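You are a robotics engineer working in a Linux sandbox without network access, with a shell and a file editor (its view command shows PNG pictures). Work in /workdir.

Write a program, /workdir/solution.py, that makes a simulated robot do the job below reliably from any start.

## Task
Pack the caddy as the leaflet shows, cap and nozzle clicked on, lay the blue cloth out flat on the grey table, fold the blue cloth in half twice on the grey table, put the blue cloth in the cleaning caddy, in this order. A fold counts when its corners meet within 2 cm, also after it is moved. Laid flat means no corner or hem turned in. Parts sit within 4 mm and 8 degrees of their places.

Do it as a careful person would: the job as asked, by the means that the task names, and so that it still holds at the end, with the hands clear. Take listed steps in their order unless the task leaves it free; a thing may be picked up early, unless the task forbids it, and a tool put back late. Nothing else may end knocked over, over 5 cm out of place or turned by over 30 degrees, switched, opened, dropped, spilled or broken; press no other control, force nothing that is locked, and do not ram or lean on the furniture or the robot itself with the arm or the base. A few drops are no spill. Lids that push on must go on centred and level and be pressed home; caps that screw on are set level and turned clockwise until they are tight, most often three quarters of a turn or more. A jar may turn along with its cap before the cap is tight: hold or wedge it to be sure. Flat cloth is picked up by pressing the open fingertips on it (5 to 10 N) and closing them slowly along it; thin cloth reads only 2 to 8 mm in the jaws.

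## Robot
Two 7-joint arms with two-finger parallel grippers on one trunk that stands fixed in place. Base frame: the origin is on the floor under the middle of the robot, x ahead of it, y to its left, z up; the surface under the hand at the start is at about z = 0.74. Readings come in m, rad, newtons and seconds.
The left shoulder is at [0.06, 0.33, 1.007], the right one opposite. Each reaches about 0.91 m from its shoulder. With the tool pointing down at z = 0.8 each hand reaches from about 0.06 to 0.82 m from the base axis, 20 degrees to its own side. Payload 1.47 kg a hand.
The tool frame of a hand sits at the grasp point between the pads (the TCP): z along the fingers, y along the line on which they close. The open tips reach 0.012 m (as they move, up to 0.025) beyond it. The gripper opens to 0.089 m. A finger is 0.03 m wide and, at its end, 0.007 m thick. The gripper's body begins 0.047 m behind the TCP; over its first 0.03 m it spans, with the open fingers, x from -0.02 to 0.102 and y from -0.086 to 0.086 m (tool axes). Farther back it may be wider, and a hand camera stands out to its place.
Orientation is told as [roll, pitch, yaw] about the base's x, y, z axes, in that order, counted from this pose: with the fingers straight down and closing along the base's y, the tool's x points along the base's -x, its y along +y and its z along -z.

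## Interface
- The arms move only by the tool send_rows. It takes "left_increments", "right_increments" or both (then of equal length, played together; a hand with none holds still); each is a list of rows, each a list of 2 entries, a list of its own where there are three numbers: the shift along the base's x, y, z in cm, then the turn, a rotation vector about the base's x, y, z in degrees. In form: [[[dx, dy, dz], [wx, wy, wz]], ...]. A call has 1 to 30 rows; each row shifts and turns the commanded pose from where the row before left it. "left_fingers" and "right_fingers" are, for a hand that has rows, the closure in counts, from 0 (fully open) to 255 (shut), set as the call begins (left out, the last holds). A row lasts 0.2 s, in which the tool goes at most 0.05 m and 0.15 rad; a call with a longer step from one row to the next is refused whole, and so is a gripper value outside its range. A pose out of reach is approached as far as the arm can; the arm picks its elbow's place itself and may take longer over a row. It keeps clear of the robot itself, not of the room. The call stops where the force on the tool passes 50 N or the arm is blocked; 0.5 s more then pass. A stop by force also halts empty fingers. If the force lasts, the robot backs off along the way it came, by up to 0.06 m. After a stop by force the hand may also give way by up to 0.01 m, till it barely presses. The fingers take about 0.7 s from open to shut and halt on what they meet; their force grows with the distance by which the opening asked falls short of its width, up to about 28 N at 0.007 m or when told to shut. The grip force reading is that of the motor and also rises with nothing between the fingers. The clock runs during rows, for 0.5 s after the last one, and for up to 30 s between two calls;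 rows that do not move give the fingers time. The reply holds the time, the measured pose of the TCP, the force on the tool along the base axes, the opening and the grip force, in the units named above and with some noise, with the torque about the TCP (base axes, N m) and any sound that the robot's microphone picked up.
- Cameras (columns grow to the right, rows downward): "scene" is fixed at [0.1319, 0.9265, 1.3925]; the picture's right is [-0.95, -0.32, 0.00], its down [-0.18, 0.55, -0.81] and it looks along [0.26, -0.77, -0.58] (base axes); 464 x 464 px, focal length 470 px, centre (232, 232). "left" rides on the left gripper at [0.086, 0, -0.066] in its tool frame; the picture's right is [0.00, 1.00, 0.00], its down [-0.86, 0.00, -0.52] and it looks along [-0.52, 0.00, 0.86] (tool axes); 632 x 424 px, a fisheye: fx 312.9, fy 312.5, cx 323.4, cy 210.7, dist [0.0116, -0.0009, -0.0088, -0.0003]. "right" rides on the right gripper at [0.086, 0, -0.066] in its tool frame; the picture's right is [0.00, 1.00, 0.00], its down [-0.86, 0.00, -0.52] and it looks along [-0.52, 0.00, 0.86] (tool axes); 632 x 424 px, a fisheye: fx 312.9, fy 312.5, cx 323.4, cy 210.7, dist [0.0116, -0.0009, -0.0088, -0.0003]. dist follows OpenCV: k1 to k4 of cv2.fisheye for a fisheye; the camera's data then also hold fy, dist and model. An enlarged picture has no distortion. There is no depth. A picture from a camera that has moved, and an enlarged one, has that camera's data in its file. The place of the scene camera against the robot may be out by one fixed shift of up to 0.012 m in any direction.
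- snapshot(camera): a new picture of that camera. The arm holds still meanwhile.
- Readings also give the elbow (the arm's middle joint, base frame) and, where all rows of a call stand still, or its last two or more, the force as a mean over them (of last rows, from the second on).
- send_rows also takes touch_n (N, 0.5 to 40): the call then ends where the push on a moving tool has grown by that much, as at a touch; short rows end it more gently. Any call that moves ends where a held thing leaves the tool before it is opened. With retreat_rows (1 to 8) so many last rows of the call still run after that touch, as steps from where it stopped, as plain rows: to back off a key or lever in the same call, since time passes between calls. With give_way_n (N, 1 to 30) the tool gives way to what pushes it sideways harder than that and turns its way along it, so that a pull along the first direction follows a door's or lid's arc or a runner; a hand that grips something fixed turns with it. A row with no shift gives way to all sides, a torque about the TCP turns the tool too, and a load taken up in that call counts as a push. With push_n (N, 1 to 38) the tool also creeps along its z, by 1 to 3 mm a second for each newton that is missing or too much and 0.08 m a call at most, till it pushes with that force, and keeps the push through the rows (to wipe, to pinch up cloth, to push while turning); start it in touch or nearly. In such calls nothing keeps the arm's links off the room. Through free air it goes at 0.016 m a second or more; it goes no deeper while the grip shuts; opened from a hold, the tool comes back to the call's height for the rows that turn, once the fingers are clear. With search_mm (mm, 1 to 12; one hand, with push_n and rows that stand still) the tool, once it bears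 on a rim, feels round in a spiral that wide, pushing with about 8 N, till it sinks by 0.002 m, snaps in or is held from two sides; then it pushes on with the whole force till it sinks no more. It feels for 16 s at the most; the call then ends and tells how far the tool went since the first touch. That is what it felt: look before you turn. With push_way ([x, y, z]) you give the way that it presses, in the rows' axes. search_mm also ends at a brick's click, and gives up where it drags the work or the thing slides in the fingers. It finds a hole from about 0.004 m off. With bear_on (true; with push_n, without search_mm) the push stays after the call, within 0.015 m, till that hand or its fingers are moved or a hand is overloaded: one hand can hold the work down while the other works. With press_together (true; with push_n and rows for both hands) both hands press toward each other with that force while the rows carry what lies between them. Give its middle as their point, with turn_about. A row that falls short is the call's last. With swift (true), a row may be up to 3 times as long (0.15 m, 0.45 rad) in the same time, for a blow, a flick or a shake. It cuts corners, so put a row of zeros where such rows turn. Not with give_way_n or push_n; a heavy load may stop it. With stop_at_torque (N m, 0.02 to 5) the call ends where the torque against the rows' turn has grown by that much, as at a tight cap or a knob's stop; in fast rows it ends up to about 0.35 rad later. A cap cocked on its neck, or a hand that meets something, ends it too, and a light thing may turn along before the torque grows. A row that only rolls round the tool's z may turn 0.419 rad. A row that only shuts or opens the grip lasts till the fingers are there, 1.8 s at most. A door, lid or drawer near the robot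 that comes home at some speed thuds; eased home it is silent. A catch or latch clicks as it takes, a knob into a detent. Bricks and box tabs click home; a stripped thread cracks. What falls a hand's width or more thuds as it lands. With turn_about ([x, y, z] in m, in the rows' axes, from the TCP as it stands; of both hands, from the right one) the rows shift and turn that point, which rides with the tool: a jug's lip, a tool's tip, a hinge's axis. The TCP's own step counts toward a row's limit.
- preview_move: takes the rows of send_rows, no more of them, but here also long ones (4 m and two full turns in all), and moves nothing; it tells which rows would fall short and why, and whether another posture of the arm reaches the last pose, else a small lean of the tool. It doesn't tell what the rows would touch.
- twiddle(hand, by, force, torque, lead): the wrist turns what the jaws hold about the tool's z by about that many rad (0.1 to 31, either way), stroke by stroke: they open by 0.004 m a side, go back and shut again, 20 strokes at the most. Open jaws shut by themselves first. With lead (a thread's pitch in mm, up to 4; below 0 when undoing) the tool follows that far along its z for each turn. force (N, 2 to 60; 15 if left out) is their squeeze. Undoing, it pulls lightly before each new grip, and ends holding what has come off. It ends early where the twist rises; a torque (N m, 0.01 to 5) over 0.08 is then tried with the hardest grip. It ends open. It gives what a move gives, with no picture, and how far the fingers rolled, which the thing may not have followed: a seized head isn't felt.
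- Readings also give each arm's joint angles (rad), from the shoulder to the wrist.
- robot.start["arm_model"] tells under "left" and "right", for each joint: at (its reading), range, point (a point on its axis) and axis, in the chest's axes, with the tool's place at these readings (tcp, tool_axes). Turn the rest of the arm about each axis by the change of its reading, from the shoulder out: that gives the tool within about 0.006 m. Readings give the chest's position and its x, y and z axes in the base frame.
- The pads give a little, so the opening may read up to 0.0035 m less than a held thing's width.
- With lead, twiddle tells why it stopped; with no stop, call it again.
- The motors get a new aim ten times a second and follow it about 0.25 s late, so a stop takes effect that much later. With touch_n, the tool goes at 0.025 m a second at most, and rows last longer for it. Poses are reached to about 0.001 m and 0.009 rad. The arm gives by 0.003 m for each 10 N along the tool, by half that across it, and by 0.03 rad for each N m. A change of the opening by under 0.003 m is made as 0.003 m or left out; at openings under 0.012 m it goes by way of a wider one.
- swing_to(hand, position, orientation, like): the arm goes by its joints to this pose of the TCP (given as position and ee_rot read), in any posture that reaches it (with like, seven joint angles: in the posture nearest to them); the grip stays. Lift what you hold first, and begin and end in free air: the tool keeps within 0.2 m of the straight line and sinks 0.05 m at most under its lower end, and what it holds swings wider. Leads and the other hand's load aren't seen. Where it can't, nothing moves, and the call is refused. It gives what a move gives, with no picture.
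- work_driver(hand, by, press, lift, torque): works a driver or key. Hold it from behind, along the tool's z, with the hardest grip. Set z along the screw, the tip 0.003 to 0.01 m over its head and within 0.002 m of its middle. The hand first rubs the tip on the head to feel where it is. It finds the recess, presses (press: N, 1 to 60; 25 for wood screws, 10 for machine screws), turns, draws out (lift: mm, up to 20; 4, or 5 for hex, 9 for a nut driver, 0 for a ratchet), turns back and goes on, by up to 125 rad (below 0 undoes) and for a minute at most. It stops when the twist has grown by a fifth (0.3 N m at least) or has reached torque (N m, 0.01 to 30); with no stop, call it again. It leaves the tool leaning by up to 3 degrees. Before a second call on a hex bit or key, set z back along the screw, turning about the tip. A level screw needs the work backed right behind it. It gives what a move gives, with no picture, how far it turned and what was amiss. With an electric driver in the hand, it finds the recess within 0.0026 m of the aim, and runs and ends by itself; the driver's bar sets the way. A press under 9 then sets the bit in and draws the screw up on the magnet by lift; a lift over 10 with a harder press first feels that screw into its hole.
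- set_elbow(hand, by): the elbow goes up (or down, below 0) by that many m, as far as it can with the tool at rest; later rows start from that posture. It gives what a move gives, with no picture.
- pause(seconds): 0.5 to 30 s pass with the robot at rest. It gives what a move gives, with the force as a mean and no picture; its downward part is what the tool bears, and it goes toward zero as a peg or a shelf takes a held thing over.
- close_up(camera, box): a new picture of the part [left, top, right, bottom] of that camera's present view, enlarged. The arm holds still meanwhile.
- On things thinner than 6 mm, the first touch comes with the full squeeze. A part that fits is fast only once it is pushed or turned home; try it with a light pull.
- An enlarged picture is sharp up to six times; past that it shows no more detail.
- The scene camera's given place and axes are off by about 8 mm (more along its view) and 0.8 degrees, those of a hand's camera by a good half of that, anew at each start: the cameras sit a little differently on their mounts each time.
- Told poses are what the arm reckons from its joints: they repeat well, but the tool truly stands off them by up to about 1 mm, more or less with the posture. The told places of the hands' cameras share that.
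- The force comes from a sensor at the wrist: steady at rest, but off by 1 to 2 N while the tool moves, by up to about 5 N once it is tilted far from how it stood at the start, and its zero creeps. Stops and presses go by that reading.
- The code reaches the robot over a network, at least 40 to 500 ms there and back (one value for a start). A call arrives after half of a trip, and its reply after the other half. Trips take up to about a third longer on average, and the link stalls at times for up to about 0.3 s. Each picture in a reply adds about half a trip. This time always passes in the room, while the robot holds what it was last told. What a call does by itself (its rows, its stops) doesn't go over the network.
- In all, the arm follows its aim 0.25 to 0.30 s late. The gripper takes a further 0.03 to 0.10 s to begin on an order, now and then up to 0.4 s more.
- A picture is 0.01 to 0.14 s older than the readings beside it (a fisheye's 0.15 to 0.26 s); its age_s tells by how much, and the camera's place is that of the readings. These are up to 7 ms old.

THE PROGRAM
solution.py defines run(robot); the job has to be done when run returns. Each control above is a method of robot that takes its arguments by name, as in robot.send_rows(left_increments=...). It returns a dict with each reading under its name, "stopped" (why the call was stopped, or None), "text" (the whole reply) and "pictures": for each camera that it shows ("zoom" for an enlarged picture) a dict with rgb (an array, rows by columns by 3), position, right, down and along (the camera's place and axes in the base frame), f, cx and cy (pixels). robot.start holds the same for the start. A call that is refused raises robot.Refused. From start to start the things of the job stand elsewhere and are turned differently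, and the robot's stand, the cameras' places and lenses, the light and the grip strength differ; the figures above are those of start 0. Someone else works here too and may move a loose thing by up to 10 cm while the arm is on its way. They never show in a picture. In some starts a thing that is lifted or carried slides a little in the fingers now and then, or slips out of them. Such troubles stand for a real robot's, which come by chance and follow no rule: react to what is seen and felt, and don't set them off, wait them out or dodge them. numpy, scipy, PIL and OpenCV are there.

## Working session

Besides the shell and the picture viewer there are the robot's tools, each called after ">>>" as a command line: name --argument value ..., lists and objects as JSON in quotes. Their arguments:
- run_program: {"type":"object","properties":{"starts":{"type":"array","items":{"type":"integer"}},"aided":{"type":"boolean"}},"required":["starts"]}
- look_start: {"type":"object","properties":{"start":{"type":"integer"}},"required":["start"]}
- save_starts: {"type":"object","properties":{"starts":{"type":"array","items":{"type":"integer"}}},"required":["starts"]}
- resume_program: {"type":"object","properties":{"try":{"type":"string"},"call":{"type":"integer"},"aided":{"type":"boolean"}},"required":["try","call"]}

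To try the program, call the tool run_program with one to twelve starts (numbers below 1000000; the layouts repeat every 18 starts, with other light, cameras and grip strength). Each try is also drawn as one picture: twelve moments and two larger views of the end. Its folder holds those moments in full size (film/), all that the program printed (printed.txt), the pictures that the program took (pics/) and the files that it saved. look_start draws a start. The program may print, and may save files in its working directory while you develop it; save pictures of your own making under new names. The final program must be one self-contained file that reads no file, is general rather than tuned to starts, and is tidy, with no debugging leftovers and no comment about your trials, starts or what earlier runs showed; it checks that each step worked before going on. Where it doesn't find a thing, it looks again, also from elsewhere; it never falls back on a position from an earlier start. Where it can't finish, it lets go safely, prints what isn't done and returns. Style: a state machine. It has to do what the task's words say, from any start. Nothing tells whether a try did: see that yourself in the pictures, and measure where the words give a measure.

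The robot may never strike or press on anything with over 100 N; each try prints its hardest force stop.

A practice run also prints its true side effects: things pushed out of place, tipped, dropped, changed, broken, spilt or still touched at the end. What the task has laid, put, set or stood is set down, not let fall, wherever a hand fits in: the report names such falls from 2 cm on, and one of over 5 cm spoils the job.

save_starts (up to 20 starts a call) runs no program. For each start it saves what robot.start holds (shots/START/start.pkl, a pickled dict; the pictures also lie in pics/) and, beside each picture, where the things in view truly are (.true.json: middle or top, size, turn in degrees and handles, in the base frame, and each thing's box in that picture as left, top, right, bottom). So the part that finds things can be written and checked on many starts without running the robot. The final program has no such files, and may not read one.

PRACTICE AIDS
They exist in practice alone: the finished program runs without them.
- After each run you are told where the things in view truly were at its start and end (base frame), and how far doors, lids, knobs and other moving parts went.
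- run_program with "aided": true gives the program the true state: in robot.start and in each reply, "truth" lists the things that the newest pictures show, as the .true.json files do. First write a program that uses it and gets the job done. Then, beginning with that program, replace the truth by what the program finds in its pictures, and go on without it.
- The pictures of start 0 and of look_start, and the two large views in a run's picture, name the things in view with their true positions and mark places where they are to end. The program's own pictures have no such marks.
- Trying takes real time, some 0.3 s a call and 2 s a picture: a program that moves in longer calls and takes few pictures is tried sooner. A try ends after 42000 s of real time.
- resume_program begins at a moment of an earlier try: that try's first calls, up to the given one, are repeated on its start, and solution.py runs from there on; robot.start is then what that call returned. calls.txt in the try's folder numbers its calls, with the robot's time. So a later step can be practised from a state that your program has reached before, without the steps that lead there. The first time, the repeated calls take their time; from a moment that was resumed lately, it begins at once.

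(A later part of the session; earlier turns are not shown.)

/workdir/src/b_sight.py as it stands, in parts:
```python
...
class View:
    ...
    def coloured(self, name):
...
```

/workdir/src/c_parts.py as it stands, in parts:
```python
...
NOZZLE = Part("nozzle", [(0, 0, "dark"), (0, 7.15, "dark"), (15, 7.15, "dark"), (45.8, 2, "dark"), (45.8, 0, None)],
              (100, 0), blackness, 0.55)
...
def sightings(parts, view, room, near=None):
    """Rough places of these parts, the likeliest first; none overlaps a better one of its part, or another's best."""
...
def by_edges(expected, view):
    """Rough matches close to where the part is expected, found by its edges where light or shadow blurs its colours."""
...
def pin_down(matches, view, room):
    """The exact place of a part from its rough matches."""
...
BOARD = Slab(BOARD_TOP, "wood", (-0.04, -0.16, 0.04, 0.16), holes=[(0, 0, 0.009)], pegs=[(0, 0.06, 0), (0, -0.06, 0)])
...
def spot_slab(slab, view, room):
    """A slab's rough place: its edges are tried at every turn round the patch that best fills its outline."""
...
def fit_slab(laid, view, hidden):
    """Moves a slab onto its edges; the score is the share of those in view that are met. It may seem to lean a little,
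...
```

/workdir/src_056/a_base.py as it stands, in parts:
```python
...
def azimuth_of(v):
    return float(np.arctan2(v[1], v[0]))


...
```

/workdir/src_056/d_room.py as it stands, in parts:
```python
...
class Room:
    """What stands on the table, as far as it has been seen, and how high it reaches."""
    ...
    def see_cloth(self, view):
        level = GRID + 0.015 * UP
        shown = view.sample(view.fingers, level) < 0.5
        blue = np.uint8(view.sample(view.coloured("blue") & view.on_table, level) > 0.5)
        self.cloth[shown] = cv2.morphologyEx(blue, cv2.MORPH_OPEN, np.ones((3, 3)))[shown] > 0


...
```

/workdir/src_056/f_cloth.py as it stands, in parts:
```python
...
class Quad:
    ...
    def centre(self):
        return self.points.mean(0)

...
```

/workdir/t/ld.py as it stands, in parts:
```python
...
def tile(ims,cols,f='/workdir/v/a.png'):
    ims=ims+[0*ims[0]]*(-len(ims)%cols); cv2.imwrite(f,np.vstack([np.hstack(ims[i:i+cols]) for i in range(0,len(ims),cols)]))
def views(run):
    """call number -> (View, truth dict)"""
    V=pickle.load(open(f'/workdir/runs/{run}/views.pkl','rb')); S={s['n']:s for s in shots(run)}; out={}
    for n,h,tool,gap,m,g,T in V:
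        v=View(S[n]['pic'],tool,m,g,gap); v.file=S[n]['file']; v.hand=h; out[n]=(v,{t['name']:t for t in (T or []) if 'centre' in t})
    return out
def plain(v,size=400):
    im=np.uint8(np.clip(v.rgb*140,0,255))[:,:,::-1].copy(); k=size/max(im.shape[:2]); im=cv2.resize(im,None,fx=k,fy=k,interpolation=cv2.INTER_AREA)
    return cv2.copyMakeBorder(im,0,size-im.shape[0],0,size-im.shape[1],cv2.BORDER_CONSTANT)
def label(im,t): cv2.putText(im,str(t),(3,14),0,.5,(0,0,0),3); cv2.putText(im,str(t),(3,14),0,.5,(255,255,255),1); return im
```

```bash
cd /workdir && cat src/c_parts.py
```

```text
# ---------------------------------------------------------------- the parts

class Part:
    """A round part: its profile as (height, radius, colour up to the next ring) in mm, how it can rest, the image
    in which its edges show best, the score that a true fit reaches, and how closely its edges follow the profile."""

    def __init__(self, name, profile, tilts, edge_image, fair_fit=0.42, finest=0.0009):
        self.name, self.tilts, self.edge_image = name, np.radians(tilts), edge_image
        self.fair_fit, self.finest = fair_fit, finest
        self.heights, self.radii = np.array([ring[:2] for ring in profile]).T / 1000
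        self.colours = [ring[2] for ring in profile[:-1]]
        self.edged = [colour not in (None, "white") for colour in self.colours]
        self.length, self.radius = self.heights.max(), self.radii.max()

    def radius_at(self, height):
        return float(np.interp(height, self.heights[1:-1], self.radii[1:-1]))

    def rise(self, axis):
        """The height of its middle over its lowest point."""
        heights = (self.heights - self.length / 2) * axis[2] - self.radii * np.linalg.norm(axis[:2])
        return float(-heights.min())


def redness(view, inside):
    return view.rgb @ np.float32([0.5, -1, 0.5])


def greenness(view, inside):
    return -redness(view, inside)


def blackness(view, inside):
    """Falls from a black part to whatever is beside it, but no further from its shadow to the lit table."""
    light = view.rgb.max(2)
    own = np.median(light[inside]) if inside.any() else 0.3
    return -0.6 * np.log(np.clip(light, 0.05, 1.6 * own + 0.03))


def lack_of_blue(view, inside):
    return -view.rgb[..., 2]


SPRAY = Part("spray", [(0, 0, "green"), (0, 16, "green"), (2, 18, "green"), (37, 18, "white"), (70.5, 18.3, "green"),
                       (77, 18.3, "green"), (83, 13.5, "green"), (83, 11, "white"), (94.5, 11, "white"),
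                       (94.5, 6.8, "white"), (107, 6.8, "white"), (107, 0, None)], (0, 90), greenness)
BLOWER = Part("blower", [(0, 0, "red"), (0, 17.3, "red"), (2.5, 20.3, "red"), (28, 20.3, "red"), (40, 25.2, "red"),
                         (60, 25.2, "red"), (66, 22.5, "red"), (82, 9.4, "red"), (85, 9.4, "red"), (85, 3.8, None),
                         (95, 3.8, None), (95, 0, None)], (0, 82.6), redness)
CAP = Part("cap", [(0, 0, "green"), (0, 13.85, "green"), (28.3, 13.85, "green"), (30, 12.4, "green"), (30, 0, None)],
           (0, 90, 180), greenness)
NOZZLE = Part("nozzle", [(0, 0, "dark"), (0, 7.15, "dark"), (15, 7.15, "dark"), (45.8, 2, "dark"), (45.8, 0, None)],
              (100, 0), blackness, 0.55)
BRUSH = Part("brush", [(0, 0, None), (0, 8, None), (15, 8, "yellow"), (66, 8, None), (83, 8, "dark"),
                       (106, 12.1, "dark"), (114, 5.6, "dark"), (114, 0, None)], (0, 88), lack_of_blue, 0.55, 0.002)
PARTS = (SPRAY, BRUSH, BLOWER, CAP, NOZZLE)


@dataclass
class Placed:
    """A part at a place: its middle, the direction of its top, and how well the picture bore that out."""
    part: Part
    centre: np.ndarray
    axis: np.ndarray
    score: float = 1.0

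    def at(self, height):
        return self.centre + np.multiply.outer(np.asarray(height) - self.part.length / 2, self.axis)

    @property
    def tilt(self):
        return angle(self.axis, UP)

    def rings(self, count=20):
        first = unit(np.cross(self.axis, [0.13, 0.57, 0.81]))
        turns = np.arange(count)[:, None] * 2 * np.pi / count
        spokes = np.cos(turns) * first + np.sin(turns) * np.cross(self.axis, first)
        return self.at(self.part.heights)[:, None] + self.part.radii[:, None, None] * spokes

    def moved(self, shift, rotation=np.eye(3)):
        return Placed(self.part, self.centre + shift, rotation @ self.axis, self.score)

    def stencil(self, eye, to_pixels, shape):
        """The number of the profile's section that shows in each pixel, from 1; 0 beside the part."""
        rings = np.int32(np.clip(to_pixels(self.rings()), -2000, 2000) * 16)
        heights = self.part.heights
        level = (eye - self.at(0)) @ self.axis
        image = np.zeros(shape, np.uint8)
        for i in np.argsort(-np.abs((heights[1:] + heights[:-1]) / 2 - level)):
            cv2.fillConvexPoly(image, cv2.convexHull(rings[i:i + 2].reshape(-1, 2)), int(i) + 1, shift=4)
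        return image

    def cover(self, view):
        return self.stencil(view.origin, view.pixels, view.rgb.shape[:2]) > 0

    def outline(self, view, floor=0.0, hidden=False):
        """Points and normals of the coloured sections' silhouette, as far as it shows above that height."""
        h, r = self.part.heights, self.part.radii
        level = (view.origin - self.at(0)) @ self.axis
        away = view.origin - self.at(level)
        facing, distance = unit(away), np.linalg.norm(away)
        faces = unit(np.c_[np.diff(h), -np.diff(r)])
        found = []
        for i, edged in enumerate(self.part.edged):
            foreshortened = (h[i + 1] - h[i]) * distance / np.hypot(distance, level - h[i])
            count = int(np.hypot(foreshortened, r[i + 1] - r[i]) / 0.002)
            for s in (np.arange(count) + 0.5) / max(count, 1) if edged and faces[i, 0] > 0.1 else ():
                height, radius = h[i] + s * (h[i + 1] - h[i]), r[i] + s * (r[i + 1] - r[i])
                cosine = faces[i] @ (radius, height - level) / (faces[i, 0] * distance)
                if abs(cosine) < 1:
                    found += [(height, radius, side * np.arccos(cosine), *faces[i]) for side in (1, -1)]
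            for phi in np.arange(0.5, int(3000 * r[i])) * 2 * np.pi / max(int(3000 * r[i]), 1) if i else ():
                sight = np.array([distance * np.cos(phi) - r[i], level - h[i]])
                if edged and self.part.edged[i - 1] and (faces[i - 1] @ sight) * (faces[i] @ sight) < 0:
                    normal = np.array([sight[1], -sight[0]])
                    found.append((h[i], r[i], phi, *(normal * np.sign(normal @ (faces[i - 1] + faces[i])))))
        height, radius, phi, outwards, upwards = np.array(found).T
        spokes = np.outer(np.cos(phi), facing) + np.outer(np.sin(phi), np.cross(self.axis, facing))
        points = self.at(height) + radius[:, None] * spokes
        normals = unit(outwards[:, None] * spokes + np.outer(upwards, self.axis))
        beside = points + 2.5 * view.grain(self.centre) * normals
        free = view.sample(self.cover(view) | view.fingers | hidden, beside) < 0.5
        return points[free & (points[:, 2] > floor)], normals[free & (points[:, 2] > floor)]


def resting(part, tilt, azimuth, support, view, point):
    """The part at rest in that way, with its middle on the line of sight to the point."""
    axis = np.cos(tilt) * UP + np.sin(tilt) * heading(azimuth)
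    ray = point - view.origin
    return Placed(part, view.origin + ray * (support + part.rise(axis) - view.origin[2]) / ray[2], axis)


def ways_to_rest(part, supports):
    for tilt in part.tilts:
        yield from product((tilt,), np.arange(24) * np.pi / 12 if 0 < tilt < 3 else (0.0,), supports)


def match_shapes(part, view, evidence, seed, supports):
    """Every way for the part to rest near that point, scored by how it covers its colours; best first."""
    cell, sight = part.length / 32, unit(seed - view.origin)
    across = unit(np.cross(sight, view.axes[1]))
    plane = np.array([across, np.cross(sight, across)])

    def to_cells(points):
        rays = points - view.origin
        return rays @ plane.T / (rays @ sight)[..., None] * np.linalg.norm(seed - view.origin) / cell + 32

    grid = seed + (np.dstack(np.meshgrid(np.arange(101), np.arange(101))) - 50) * cell @ plane
    unseen = np.nan_to_num(view.sample(view.fingers | (~view.on_table & (part is NOZZLE)), grid), nan=1.0)
    seen = {colour: np.nan_to_num(view.sample(image, grid)) for colour, image in evidence.items()}
    matches = []
    for tilt, azimuth, support in ways_to_rest(part, supports):
        sections = resting(part, tilt, azimuth, support, view, seed).stencil(view.origin, to_cells, (65, 65))
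        around = cv2.dilate(np.uint8(sections > 0), np.ones((9, 9))) > 0
        score, area = 0.0, 1.0
        for colour in evidence:
            inside = np.array([False] + [own == colour for own in part.colours])[sections]
            score += cv2.matchTemplate(seen[colour], np.float32(inside * 2.0 - around), cv2.TM_CCORR)
            score += cv2.matchTemplate(unseen, np.float32(inside * 0.25), cv2.TM_CCORR)
            area += inside.sum()
        _, best, _, (column, row) = cv2.minMaxLoc(score, np.uint8(around[50:13:-1, 50:13:-1]))
        placed = resting(part, tilt, azimuth, support, view, grid[row + 32, column + 32])
        matches.append(replace(placed, score=best / area))
    return sorted(matches, key=lambda placed: -placed.score)


def in_work_area(point):
    """On the table, and short of the leaflet and the basket."""
    x, y = point[:2]
    return NEAR_EDGE - 0.03 < x < (FAR_EDGE if y > -0.2 else 0.69) and abs(y) < 0.72


def spot(part, view, room, near=None):
    """Rough places of the part in a picture, each as its list of matches."""
    taken = view.fingers | room.hides(view, but=part)
    evidence = {colour: view.coloured(colour) & ~taken for colour in dict.fromkeys(part.colours[::-1]) if colour}
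    width = max(1, int(min(0.25 * part.radius, 0.003) / view.grain(view.on_level(view.size / 2, TABLE))))
    seeds = []
    for colour in (colour for colour in evidence if colour != "white"):
        solid = cv2.morphologyEx(np.uint8(evidence[colour]), cv2.MORPH_OPEN, np.ones((width, width)))
        _, _, stats, middles = cv2.connectedComponentsWithStats(solid)
        for pixels, middle in zip(stats[1:, cv2.CC_STAT_AREA], middles[1:]):
            for height in (0.02, 0.09) if part is SPRAY or part is BRUSH and colour == "dark" else (0.02,):
                seed = view.on_level(middle, TABLE + height)
                share = pixels * view.grain(seed) ** 2 / (part.radius * min(part.length, 4 * part.radius))
                close = near is None or np.linalg.norm((seed - near)[:2]) < 0.14
                if close and 0.15 < share < 6 and in_work_area(seed):
                    seeds.append((abs(np.log(share / 1.3)) + (colour == "dark"), seed))
    seeds = [seed for _, seed in sorted(seeds, key=lambda pair: pair[0])[:8]]
    places = [match_shapes(part, view, evidence, seed, room.supports(seed, 0.05)) for seed in seeds]
    places = [[placed for placed in matches if in_work_area(placed.centre) and room.bears(placed, 0.012)]
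              for matches in places]
    return [matches for matches in places if matches and matches[0].score > 0.3]


def merit(placed):
    """A rough match's score, made up for what the parts of several colours lose by them."""
    return placed.score * (1.65 if placed.part in (SPRAY, BRUSH) else 1.0)


def sightings(parts, view, room, near=None):
    """Rough places of these parts, the likeliest first; none overlaps a better one of its part, or another's best."""
    kept, claims = [], []
    for matches in sorted((m for part in parts for m in spot(part, view, room, near)), key=lambda m: -merit(m[0])):
        part, cover = matches[0].part, matches[0].cover(view)
        rivals = [claim for claim, only in claims if only in (None, part)]
        if all((cover & claim).sum() < 0.35 * min(cover.sum(), claim.sum()) for claim in rivals):
            claims.append((cover, part if any(known[0].part is part for known in kept) else None))
            kept.append(matches)
    return kept


def ruled_out(placed, view, seen):
    """Whether the close view that shows the seen part has no room for that other one, or shows its place bare."""
    spine, other_spine = (p.at(np.linspace(0.15, 0.85, 9) * p.part.length) for p in (placed, seen))
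    if np.linalg.norm(spine[:, None] - other_spine, axis=-1).min() < 0.6 * (placed.part.radius + seen.part.radius):
        return True
    shown = view.sample(view.fingers | seen.cover(view), spine) < 0.5
    own = np.any([view.coloured(colour) for colour in set(placed.part.colours) - {None}], axis=0)
    width = int(0.016 / view.grain(placed.centre))
    return shown.all() and not (view.sample(cv2.dilate(np.uint8(own), np.ones((width, width))), spine) > 0.5).any()


def settle(placed, view, plane=np.eye(3), step=0.0):
    """Slides and turns a roughly placed part in a plane, to where most of its outline meets some edge."""
    points, normals = placed.outline(view)
    if len(points) < 12:
        return placed
    image, every = placed.part.edge_image(view, placed.cover(view)), len(points) // 45 + 1
    step = max(view.grain(placed.centre), placed.part.length / 100, step)
    shifts = step * np.array(list(product(range(-9, 10), repeat=2))) @ plane[:2]
    best = (0.0, placed)
    for yaw in np.radians(range(-14, 15, 2)) if abs(placed.axis @ plane[2]) < 0.9 else (0.0,):
        R = turn(yaw * plane[2])
        tried = placed.centre + (points[::every] - placed.centre) @ R.T + shifts[:, None]
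        across = 0.8 * step * normals[::every] @ R.T
        fall = np.nan_to_num(view.sample(image, tried - across) - view.sample(image, tried + across))
        scores = np.sqrt(np.clip(np.maximum(fall, -0.5 * fall), 0, 0.15)).mean(1)
        if scores.max() > best[0]:
            best = (scores.max(), placed.moved(shifts[scores.argmax()], R))
    return best[1]


def fit_outline(start, view, shifts, turns, farthest=0.004, **shown):
    """Moves a placed part onto its edges. The priors hold it to its start: each row is a direction over its spread."""
    placed, image = start, start.part.edge_image(view, start.cover(view))
    for reach in np.geomspace(farthest, start.part.finest, 5 if farthest > 0.002 else 3):
        reach = max(reach, 2.5 * view.grain(start.centre))
        points, normals = placed.outline(view, **shown)
        if len(points) < 12:
            return replace(start, score=0.0)
        leans = np.cross(placed.axis, turns)
        prior_rows = np.r_[np.c_[shifts, 0 * shifts], np.c_[0 * leans, leans], np.eye(6) * np.repeat([30, 1], 3)]
        prior_misses = np.r_[shifts @ (start.centre - placed.centre), turns @ (start.axis - placed.axis), [0] * 6]
        equations = edge_equations(view, image, points, normals, placed.centre, reach, 0.03)
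        step, met = robust_solution(*equations, reach / 6, prior_rows, prior_misses)
        placed = replace(placed.moved(step[:3], turn(step[3:])), score=met)
    return placed


def fit_resting(start, view):
    level = np.eye(3)[:2] if abs(start.axis[2]) > 0.99 else UP[None]
    return fit_outline(settle(start, view), view, UP[None] / 0.0002, level / 0.004, start.part.length / 40)


def by_edges(expected, view):
    """Rough matches close to where the part is expected, found by its edges where light or shadow blurs its colours."""
    colour = expected.part.colours[2]
    own = np.array([False] + [section == colour for section in expected.part.colours])
    axes = (expected.axis, expected.axis * [-1, -1, 1]) if abs(expected.axis[2]) < 0.5 else (expected.axis,)
    matches = [settle(replace(expected, axis=axis, score=0.45), view, step=0.0015) for axis in axes]
    covers = [own[placed.stencil(view.origin, view.pixels, view.rgb.shape[:2])] for placed in matches]
    return [placed for placed, cover in zip(matches, covers) if view.coloured(colour)[cover].sum() > 0.35 * cover.sum()]


def shows_shoulder(bottle, view):
    """Whether the picture has the bottle's colour where its shoulder should be."""
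    ring = bottle.at(0.076) + 0.85 * bottle.part.radius_at(0.076) * SPOKES
    return np.mean(view.sample(view.coloured(bottle.part.colours[0]), ring) > 0.5) > 0.25


def wrong_way_round(cap, view):
    """Whether the picture has the cap's hollow end, with its deeper and uneven green, where the closed one should be,
    or the reverse. Ends that are seen edge on tell nothing."""
    facing = unit(view.origin - cap.centre) @ cap.axis
    spokes = unit(cap.rings(48)[1] - cap.at(0))
    disc = cap.at(CAP.length * (facing > 0)) + np.linspace(0.001, 0.008, 6)[:, None, None] * spokes
    end = view.sample(view.rgb, disc)
    whole = view.rgb[cap.cover(view) & view.coloured("green")]
    if abs(facing) < 0.25 or len(whole) < 50 or np.isnan(end).any():
        return False
    deeper = np.percentile(end[..., 0] / end[..., 1], 30) < 0.73 * np.percentile(whole[:, 0] / whole[:, 1], 70)
    uneven = np.percentile(end[..., 1], 70) > 1.35 * np.percentile(end[..., 1], 20)
    return (deeper or uneven) == (facing > 0)


def propped_up(placed, view, room):
    """A lying part with its top end lifted on to the board, if that is where the end appears."""
    part = placed.part
    heights = np.array([[TABLE + part.radii[1]], [BOARD_TOP + part.radii[-2]]])
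    foot, tip = view.on_level(view.pixels(placed.at([0, part.length])), heights)
    floors = look_up(room.floors(), np.array([foot, tip]))
    if abs(placed.axis[2]) > 0.3 or not np.allclose(floors, [TABLE, BOARD_TOP]):
        return replace(placed, score=0.0)
    return fit_resting(Placed(part, (foot + tip) / 2, unit(tip - foot)), view)


def askew_in(hole, part, view):
    """The part with its foot in that hole, sunk or stuck, leaning the way that best covers its colours."""
    colours = sorted(set(part.colours) - {None})
    kinds = np.array([0] + [0 if own is None else 1 + colours.index(own) for own in part.colours])
    seen = np.select([view.coloured(colour) for colour in colours], 1 + np.arange(len(colours)))[::2, ::2]

    def agreement(placed):
        sections = placed.stencil(view.origin, lambda points: view.pixels(points) / 2, seen.shape)
        shown = kinds[sections] * ~view.fingers[::2, ::2]
        return 3 * (seen[shown > 0] == shown[shown > 0]).sum() - (shown > 0).sum()

    axes = [unit([x, y, 1]) for x, y in product(np.linspace(-0.4, 0.4, 21), repeat=2) if np.hypot(x, y) < 0.41]
    fits = []
    for foot in (HOLE_FLOOR + 0.001, hole[2] - 0.006):
        to_middle = part.length / 2 - np.array([0.005, 0.005, 0])
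        leans = (Placed(part, at_height(hole, foot) + to_middle * axis, axis) for axis in axes)
        fits.append(fit_outline(max(leans, key=agreement), view, np.eye(3) / 0.002, np.eye(3) / 0.05))
    sunk, stuck = fits
    return stuck if stuck.score > sunk.score + 0.15 else sunk


def pin_down(matches, view, room):
    """The exact place of a part from its rough matches."""
    kinds = {}
    for placed in matches:
        forward = placed.axis[:2] @ matches[0].axis[:2] >= 0
        kinds.setdefault((round(placed.tilt, 2), round(placed.centre[2], 3), forward), placed)
    fits = [fit_resting(placed, view) for placed in kinds.values() if placed.score > matches[0].score - 0.35]
    best = max(fits, key=lambda placed: placed.score + 0.3 * room.bears(placed, 0.003))
    propped = propped_up(best, view, room)
    if propped.score > max(best.score - 0.03, 0.4):
        return propped
    if best.score < 0.45:
        loose = fit_outline(best, view, UP[None] / 0.01, np.eye(3) / 0.3)
        best = replace(loose, score=loose.score - 0.15) if loose.score > best.score + 0.2 else best
    if best.part is CAP and wrong_way_round(best, view):
        best = replace(fit_resting(replace(best, axis=-best.axis), view), score=best.score)
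    return best


# ---------------------------------------------------------------- the caddy and the board

class Slab:
    """A flat wooden thing, in its own frame: its outline, its pockets, its round holes and its pegs."""

    def __init__(self, top, colour, outline, pockets=(), holes=(), pegs=()):
        self.top, self.colour, self.outline = top, colour, self.corners(*outline)
        self.pockets, self.holes, self.pegs = [self.corners(*pocket) for pocket in pockets], holes, pegs
        points, outward = [], []
        for corners, way in [(self.outline, 1)] + [(pocket, -1) for pocket in self.pockets]:
            for a, b in zip(corners, np.roll(corners, -1, 0)):
                shares = np.linspace(0.05, 0.95, int(np.linalg.norm(b - a) / 0.012) + 4)
                points += list(a + shares[:, None] * (b - a))
                outward += [way * unit(np.cross(b - a, UP))] * len(shares)
        for x, y, radius in holes if pockets else ():
            points += list([x, y, 0] + radius * SPOKES)
            outward += list(-SPOKES)
        self.edge_points, self.edge_outward = np.array(points), np.array(outward)

    @staticmethod
    def corners(left, near, right, far):
        return np.array([[left, near, 0], [right, near, 0], [right, far, 0], [left, far, 0]])


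SPOKES = np.array([heading(a) for a in np.arange(20) * np.pi / 10])
HOLES = {SPRAY: (-0.085, 0.118, 0.0195), BRUSH: (0.0, 0.118, 0.0091), BLOWER: (0.085, 0.118, 0.0215)}
CADDY = Slab(CADDY_TOP, "tan", (-0.123, -0.155, 0.123, 0.155), [(-0.118, -0.15, 0.118, 0.078)], HOLES.values())
BOARD = Slab(BOARD_TOP, "wood", (-0.04, -0.16, 0.04, 0.16), holes=[(0, 0, 0.009)], pegs=[(0, 0.06, 0), (0, -0.06, 0)])


@dataclass
class Laid:
    """A slab on the table, by the middle of its top and its turn, and how well the picture bore that out."""
    slab: Slab
    centre: np.ndarray
    yaw: float
    score: float = 1.0

    def place(self, own):
        return self.centre + np.asarray(own, float) @ turn(self.yaw * UP).T

    def own(self, point):
        return (np.asarray(point, float) - self.centre) @ turn(self.yaw * UP)


def wood_image(view):
    return view.rgb @ np.float32([0.8, 0.4, -0.5])


def spot_slab(slab, view, room):
    """A slab's rough place: its edges are tried at every turn round the patch that best fills its outline."""
    cell = 0.004
    grid = np.dstack([*np.meshgrid(np.arange(0.0, 1.0, cell), np.arange(-0.95, 0.75, cell)), np.zeros((425, 250))])
    grid += slab.top * UP
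    wood = np.nan_to_num(view.sample(view.coloured(slab.colour) & ~view.fingers, grid))
    for laid in (laid for known, laid in room.slabs.items() if known is not slab):
        wood[(np.abs(laid.own(grid)) < laid.slab.outline[2] + 0.01)[..., :2].all(-1)] = 0
    filled = 0.0
    for yaw in np.arange(18) * np.pi / 18:
        corners = Laid(slab, np.zeros(3), yaw).place(slab.outline)[:, :2] / cell + 55
        inside = cv2.fillConvexPoly(np.zeros((111, 111), np.float32), np.int32(corners), 1)
        filled = np.maximum(filled, cv2.filter2D(wood, -1, 2 * inside - cv2.dilate(inside, np.ones((19, 19)))))
    filled[(grid[..., 0] < NEAR_EDGE) | (grid[..., 0] > FAR_EDGE) | (np.abs(grid[..., 1]) > 0.62)] = 0
    image = view.sample(wood_image(view), grid)
    slopes = [np.clip(np.nan_to_num(cv2.Sobel(image, cv2.CV_32F, *order)), -0.8, 0.8) for order in ((1, 0), (0, 1))]
    shifts = np.array(list(product(range(-11, 12), repeat=2)))
    best = Laid(slab, grid[0, 0], 0.0, 0.0)
    while best.score < 0.5 and filled.max() > 0.1 * inside.sum():
        seed = grid[np.unravel_index(filled.argmax(), filled.shape)]
        filled[np.linalg.norm(grid - seed, axis=-1) < 0.2] = 0
        for yaw in np.arange(180) * np.pi / 90:
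            cells = np.rint((Laid(slab, seed, yaw).place(slab.edge_points) - grid[0, 0])[:, :2] / cell).astype(int)
            columns, rows = np.clip(cells + shifts[:, None], 0, np.array(image.shape[::-1]) - 1).transpose(2, 0, 1)
            normals = slab.edge_outward @ turn(yaw * UP).T
            scores = -(slopes[0][rows, columns] * normals[:, 0] + slopes[1][rows, columns] * normals[:, 1]).mean(1)
            if scores.max() > best.score:
                best = Laid(slab, seed + np.r_[shifts[scores.argmax()] * cell, 0], yaw, scores.max())
    return best


def fit_slab(laid, view, hidden):
    """Moves a slab onto its edges; the score is the share of those in view that are met. It may seem to lean a little,
    since the arm doesn't know its own pose exactly."""
    slab, image, lean = laid.slab, wood_image(view), np.zeros(3)
    spread = np.array([0.01, 0.01, 0.001, 0.007, 0.007, 0.05])
    for reach in (0.005, 0.004, 0.0025, 0.0015, 0.001):
        reach = max(reach, 2 * view.grain(laid.centre))
        shown = view.sample(hidden | view.fingers, laid.place(slab.edge_points)) < 0.5
        if shown.sum() < 12:
            return replace(laid, score=0.0)
        R = turn(lean) @ turn(laid.yaw * UP)
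        points, outward = laid.centre + slab.edge_points[shown] @ R.T, slab.edge_outward[shown] @ R.T
        normals = across_view(view, points, np.cross(UP, outward), outward)
        equations = edge_equations(view, image, points, normals, laid.centre, reach, 0.03)
        step, met = robust_solution(*equations, reach / 5, np.diag(1 / spread),
                                    np.r_[0, 0, slab.top - laid.centre[2], -lean] / spread)
        laid, lean = Laid(slab, laid.centre + step[:3], laid.yaw + step[5], met), lean + step[3:] * [1, 1, 0]
    return replace(laid, centre=at_height(laid.centre, slab.top))
```

```bash
cd /workdir && sed -n 99,131p runs/059_start138/log.txt | cut -c1-220; cat > t/np1.py <<'E'
exec(open('/workdir/t/ld.py').read())
V=views('059_start138')
print(sorted(V))
ims=[label(plain(V[n][0],420),n) for n in sorted(V) if 99<n<131]
tile(ims,4)
E
python3 t/np1.py
```

```text
#99 t=223.0 real=305 FIND_PART nozzle | l [ 0.3264 -0.3647  0.9102] gap 88.6
      slab wood True [0.5118 0.3036 0.758 ] 80 0.90
      parts nozzle s0.75 [0.4233 0.2706 0.7639] t100.0 ERR[-0.7  4.6 17.9] T100
#101 t=229.4 real=312 REACH_FOR_PART nozzle | l [0.3799 0.3305 1.0581] gap 88.6
      plan left g-100/12 1.42: az345 ln0 c0.00 o34 > az300 ln0 c0.00 o34 @0.33,-0.05
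      see None
#104 t=233.7 real=322 FIND_PART nozzle | l [0.4346 0.2678 0.8505] gap 88.6
      slab wood True [0.5117 0.304  0.758 ] 80 0.88
      parts nozzle s0.75 [0.4239 0.2707 0.7639] t100.0 ERR[-0.1  4.7 17.9] T100
#106 t=237.9 real=326 REACH_FOR_PART nozzle | l [0.3795 0.3299 1.0598] gap 88.6
      plan left g100/12 2.00: az167 ln0 c0.43 o34 > az209 ln0 c0.00 o34 @0.41,0.17
      see None
#110 t=247.6 real=337 FIND_PART nozzle | l [0.4298 0.2461 0.8483] gap 88.6
      slab wood True [0.5115 0.304  0.758 ] 80 0.88
      parts nozzle s0.75 [0.4231 0.2681 0.7459] t100.0 ERR[-0.9  2.1 -0.1] T100
#112 t=255.6 real=343 REACH_FOR_PART nozzle | l [0.3803 0.3302 1.0597] gap 88.6
      plan NO PLAN
      see nozzle s0.96 [0.4227 0.2654 0.7459] t100.0 ERR[-1.3 -0.6 -0.1] T100
      plan NO PLAN
#114 t=259.0 real=348 MAKE_ROOM nozzle | l [0.4048 0.2679 0.8883] gap 88.6
#118 t=268.4 real=358 FIND_PART nozzle | l [0.4676 0.2454 0.8313] gap 0.0
      slab wood True [0.5163 0.3261 0.758 ] 78 1.00
      parts nozzle s0.52 [0.4252 0.2669 0.7459] t100.0 ERR[ 1.2  0.9 -0.1] T100
#120 t=270.8 real=362 REACH_FOR_PART nozzle | l [0.3807 0.3305 1.0595] gap 88.9
      plan NO PLAN
      see None
#123 t=275.7 real=371 FIND_PART nozzle | l [0.4917 0.0205 0.889 ] gap 88.9
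      slab tan True [ 0.446  -0.4266  0.769 ] 47 0.68
      parts nozzle s0.61 [0.4227 0.2635 0.7459] t100.0 ERR[-1.3 -2.5 -0.1] T100
      slab tan False
      parts nozzle s0.61 [0.4261 0.2636 0.7459] t100.0 ERR[ 2.1 -2.4 -0.1] T100
#128 t=293.9 real=392 REACH_FOR_PART nozzle | l [0.2504 0.6396 1.0191] gap 88.9
GIVEUP dev limit {'reach the spray': 1, 'pick up the spray': 1, 'carry the spray': 1, 'seat the spray': 1, 'find the brush': 1, 'reach the brush': 1, 'pick up the brush': 1, 'carry the brush': 1, 'seat the brush': 1, 'fi
[7, 13, 15, 16, 19, 25, 29, 35, 37, 39, 44, 50, 52, 54, 65, 70, 72, 79, 82, 84, 86, 91, 99, 101, 103, 104, 106, 109, 110, 112, 114, 120, 122, 123, 125, 128, 130, 131, 132, 133, 135, 141, 150, 151, 153, 154, 155, 156, 158, 159, 168, 169, 171, 172, 173, 174, 176, 177, 188, 189, 191, 192, 199, 200, 204, 205, 207, 214, 219, 220, 223, 226, 228, 236, 241, 247]
```

View /workdir/v/a.png

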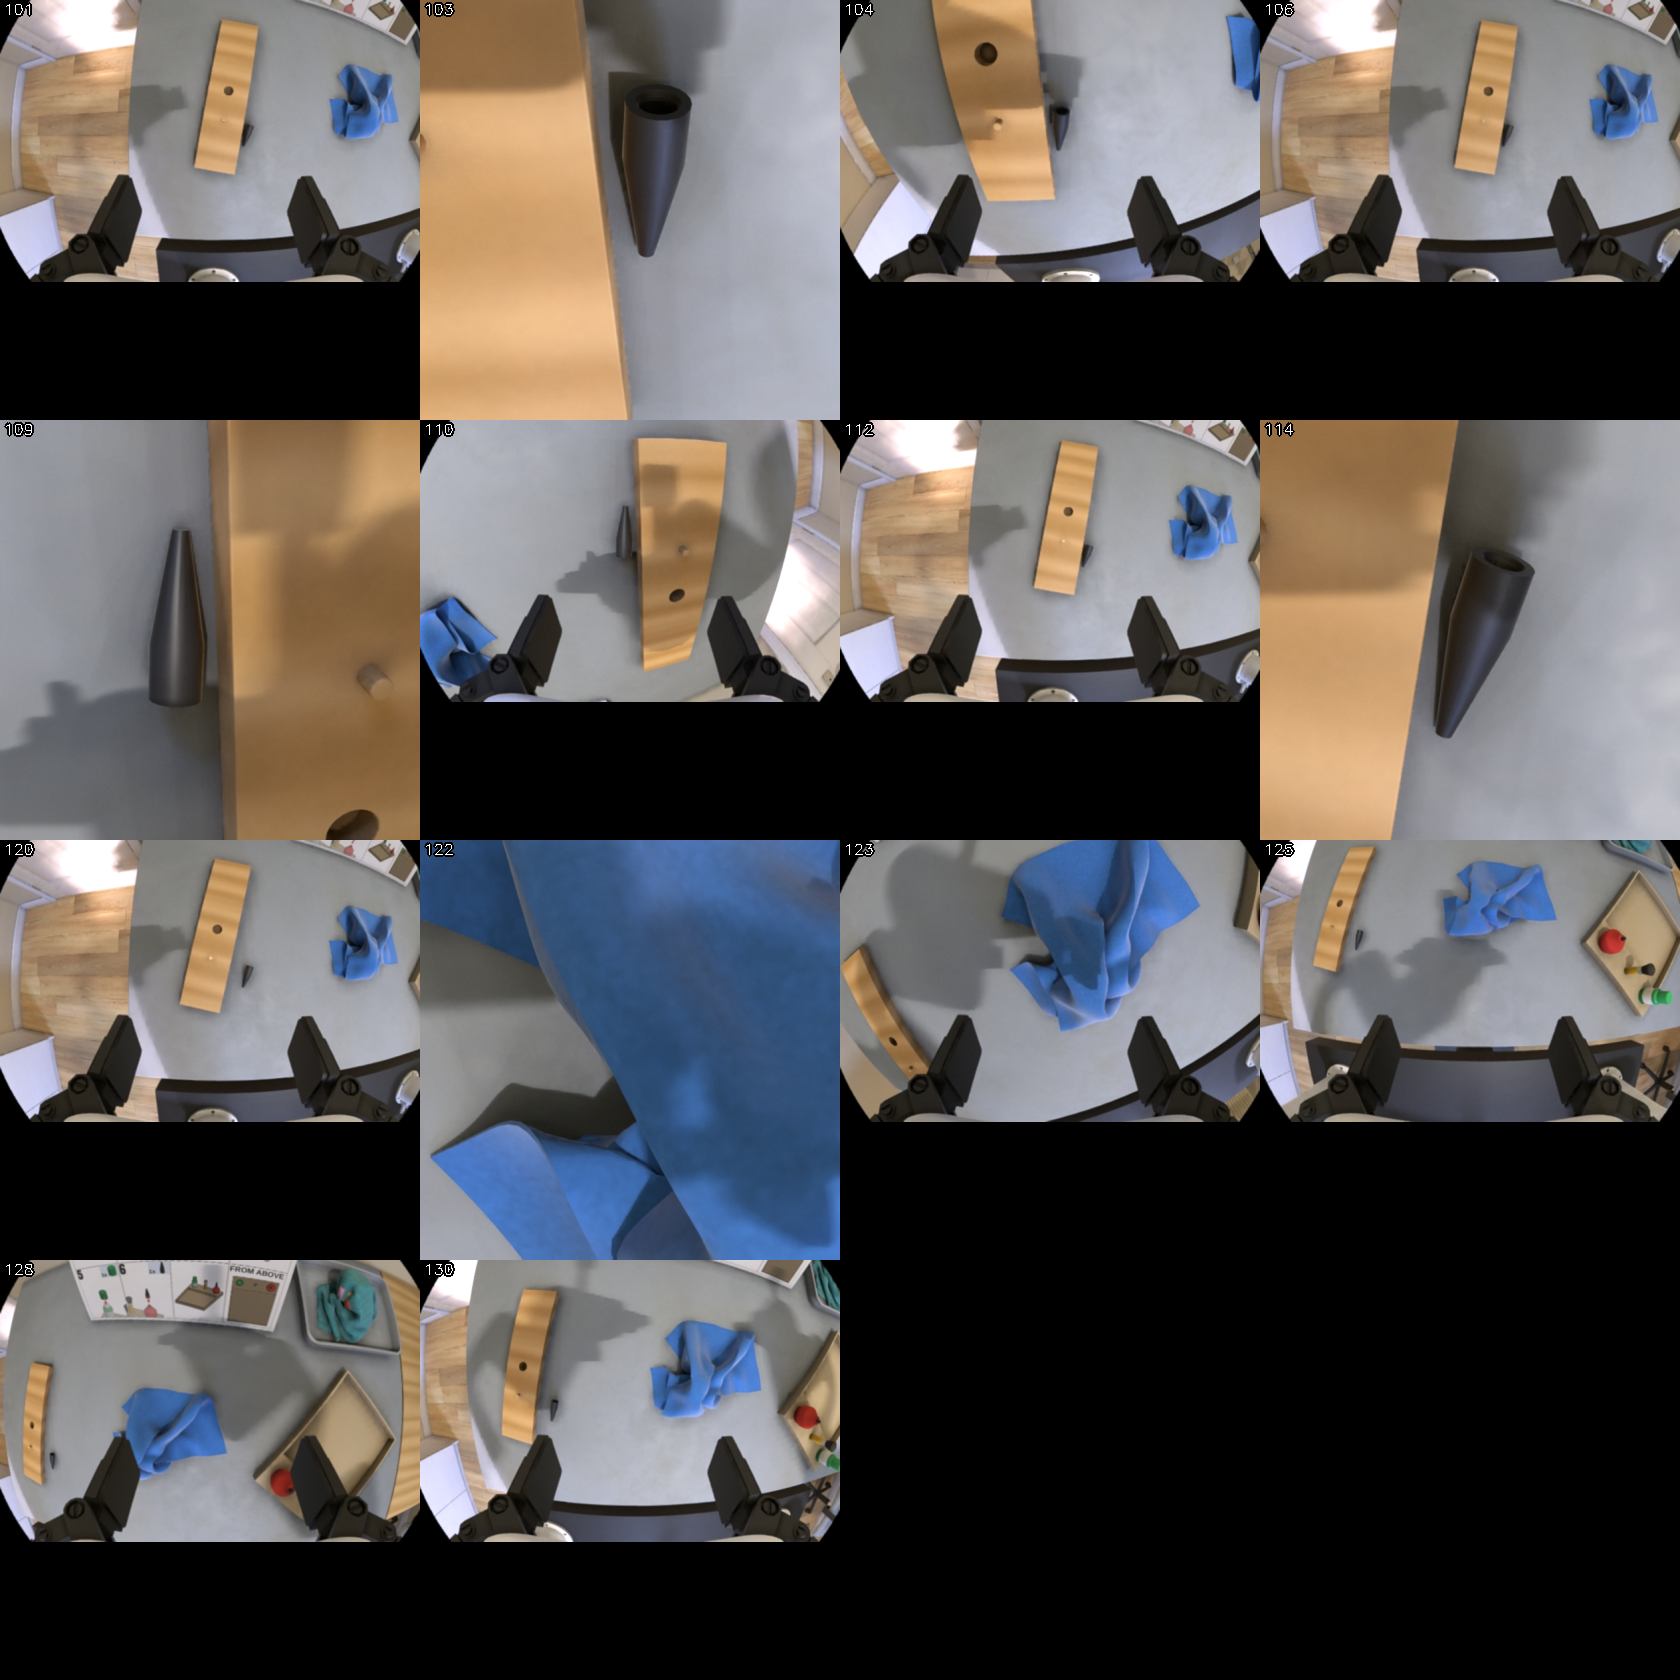

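```bash
cd /workdir && cat > t/np2.py <<'E'
exec(open('/workdir/t/ld.py').read())
V=views('059_start138')
SH=np.array([[.06,.33,1],[.06,-.33,1]])
room=Room(SH)
v=V[101][0]; room.slabs[BOARD]=fit_slab(spot_slab(BOARD,v,room),v,False); room.see_cloth(v)
T=np.array(V[101][1]['blower nozzle']['centre']); print(T)
ims=[]
for n in (101,106,112):
    for m in sightings({NOZZLE},V[n][0],room):
        print(n,[(np.round(p.score,2),p.centre.round(4).tolist(),int(np.degrees(azimuth_of(p.axis)))) for p in m[:3]])
exp=sightings({NOZZLE},V[101][0],room)[0][0]
for n in (103,104,109,110,114):
    v=V[n][0]
    leads=sightings({NOZZLE},v,room,exp.centre)
    print(n,len(leads))
    for m in leads[:3]+[by_edges(exp,v)]:
        if not m: print('  none'); continue
        p=pin_down(m,v,room); print('  ',[(np.round(q.score,2),q.centre.round(4).tolist(),int(np.degrees(azimuth_of(q.axis)))) for q in m[:2]],'->',round(p.score,2),p.centre,int(np.degrees(azimuth_of(p.axis))))
    im=plain(v,420); d=cv2.resize(np.uint8(v.coloured('dark'))*255,None,fx=420/max(v.rgb.shape[:2]),fy=420/max(v.rgb.shape[:2]))
    dd=np.zeros_like(im); dd[:d.shape[0],:d.shape[1]]=d[...,None]; ims+=[dd]
tile(ims,5)
E
python3 t/np2.py; grep -n "def coloured" -A28 src/b_sight.py
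```

```text
[0.424 0.266 0.746]
101 [(np.float64(0.75), [0.4233, 0.2706, 0.7639], 165), (np.float64(0.74), [0.425, 0.2664, 0.7459], 165), (np.float64(0.52), [0.428, 0.2664, 0.7459], -15)]
101 [(np.float64(0.37), [0.5088, 0.0135, 0.7459], -120), (np.float64(0.36), [0.5055, 0.0175, 0.7559], -120), (np.float64(0.35), [0.5062, 0.0097, 0.7459], -135)]
106 [(np.float64(0.75), [0.4239, 0.2707, 0.7639], 165), (np.float64(0.75), [0.4227, 0.268, 0.7459], 165), (np.float64(0.55), [0.4227, 0.268, 0.7459], 150)]
106 [(np.float64(0.36), [0.5068, 0.0115, 0.7459], -120), (np.float64(0.36), [0.5076, 0.0039, 0.7459], -105), (np.float64(0.35), [0.5162, 0.0209, 0.7459], 45)]
112 [(np.float64(0.75), [0.4231, 0.2681, 0.7459], 165), (np.float64(0.74), [0.4229, 0.2709, 0.7639], 165), (np.float64(0.52), [0.4231, 0.2681, 0.7459], 150)]
112 [(np.float64(0.37), [0.5082, 0.0118, 0.7459], -120), (np.float64(0.36), [0.5047, 0.0177, 0.7559], -120), (np.float64(0.35), [0.5082, 0.0118, 0.7459], -135)]
103 1
   [(np.float64(0.38), [0.4545, 0.2519, 0.7459], -15), (np.float64(0.36), [0.4444, 0.2595, 0.7639], -30)] -> 0.34 [0.45   0.2566 0.7459] -18
   [(np.float64(0.45), [0.4353, 0.2676, 0.7639], 169)] -> 0.52 [0.4308 0.2647 0.7623] 164
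104 1
   [(np.float64(0.54), [0.4715, 0.2613, 0.7639], 0), (np.float64(0.47), [0.4664, 0.2631, 0.7459], 0)] -> 0.23 [0.4657 0.2607 0.7459] -3
   [(np.float64(0.45), [0.4338, 0.2646, 0.7639], 165), (np.float64(0.45), [0.4368, 0.2631, 0.7639], -29)] -> 0.58 [0.4325 0.265  0.7643] 165
109 1
   [(np.float64(0.6), [0.4633, 0.2621, 0.7459], 0), (np.float64(0.5), [0.4528, 0.2602, 0.7629], 0)] -> 0.28 [0.4676 0.2631 0.7459] 3
   [(np.float64(0.45), [0.4233, 0.2691, 0.7639], -1)] -> 0.38 [0.4227 0.2697 0.7639] 3
110 1
   [(np.float64(0.61), [0.4559, 0.2596, 0.7639], 0), (np.float64(0.51), [0.4695, 0.2611, 0.7459], 0)] -> 0.43 [0.4717 0.2661 0.7459] 2
   [(np.float64(0.45), [0.4188, 0.2661, 0.7639], 172), (np.float64(0.45), [0.4263, 0.2676, 0.7639], -1)] -> 0.53 [0.4182 0.2627 0.7639] 162
114 1
   [(np.float64(0.44), [0.4261, 0.2674, 0.7639], 165), (np.float64(0.34), [0.4215, 0.2673, 0.7459], 165)] -> 0.96 [0.4227 0.2654 0.7459] 162
   [(np.float64(0.45), [0.4263, 0.2661, 0.7639], 165), (np.float64(0.45), [0.4323, 0.2661, 0.7639], -25)] -> 0.6 [0.4256 0.2669 0.7639] 162
63:    def coloured(self, name):
64-        hue, saturation, value = cv2.split(self.hsv)
65-        metre = self.focal[0] / max(self.origin[2] - 0.8, 0.08)
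66-        if name == "dark":
67-            around = cv2.morphologyEx(value, cv2.MORPH_CLOSE, np.ones((int(0.035 * metre),) * 2))
68-            limit = 0.52 * np.minimum(around, 1.15 * np.median(value[self.on_table | (value > 0.5)]))
69-            return (value < limit) & (saturation * value < 0.09) & self.on_table
70-        if name == "white":
71-            around = cv2.morphologyEx(value, cv2.MORPH_OPEN, np.ones((int(0.04 * metre),) * 2))
72-            warm = (hue > 15) & (hue < 65) & (saturation > 0.08) & (value > 0.6)
73-            return (saturation < 0.24) & (warm | (value > 1.2 * np.maximum(around, 0.85)))
74-        (low, high), (pale, strong) = COLOURS[name]
75-        return ((hue - low) % 360 < high - low) & (saturation > pale) & (saturation < strong) & (value > 0.15)
76-
77-    @cached_property
78-    def on_table(self):
79-        """Where the picture looks at the part of the table that the job is done on."""
80-        coarse = np.dstack(np.meshgrid(*(np.arange(1.5, length, 4) for length in self.size)))
81-        x, y, _ = cv2.split(cv2.resize(np.float32(self.on_level(coarse, TABLE)), tuple(self.size)))
82-        return (x > NEAR_EDGE + 0.002) & (x < FAR_EDGE) & (np.abs(y) < 0.72)
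83-
84-    @cached_property
85-    def fingers(self):
86-        """Where the hand's own fingers and body stand in the picture."""
87-        mask = np.zeros(self.rgb.shape[:2], np.uint8)
88-        if self.tool is None:
89-            return mask > 0
90-        tip, inner = tip_length(self.gap), self.gap / 2
91-        boxes = [((inner, inner + 0.009), (tip - 0.042, tip)), ((inner, inner + 0.036), (tip - 0.075, tip - 0.04))]
```

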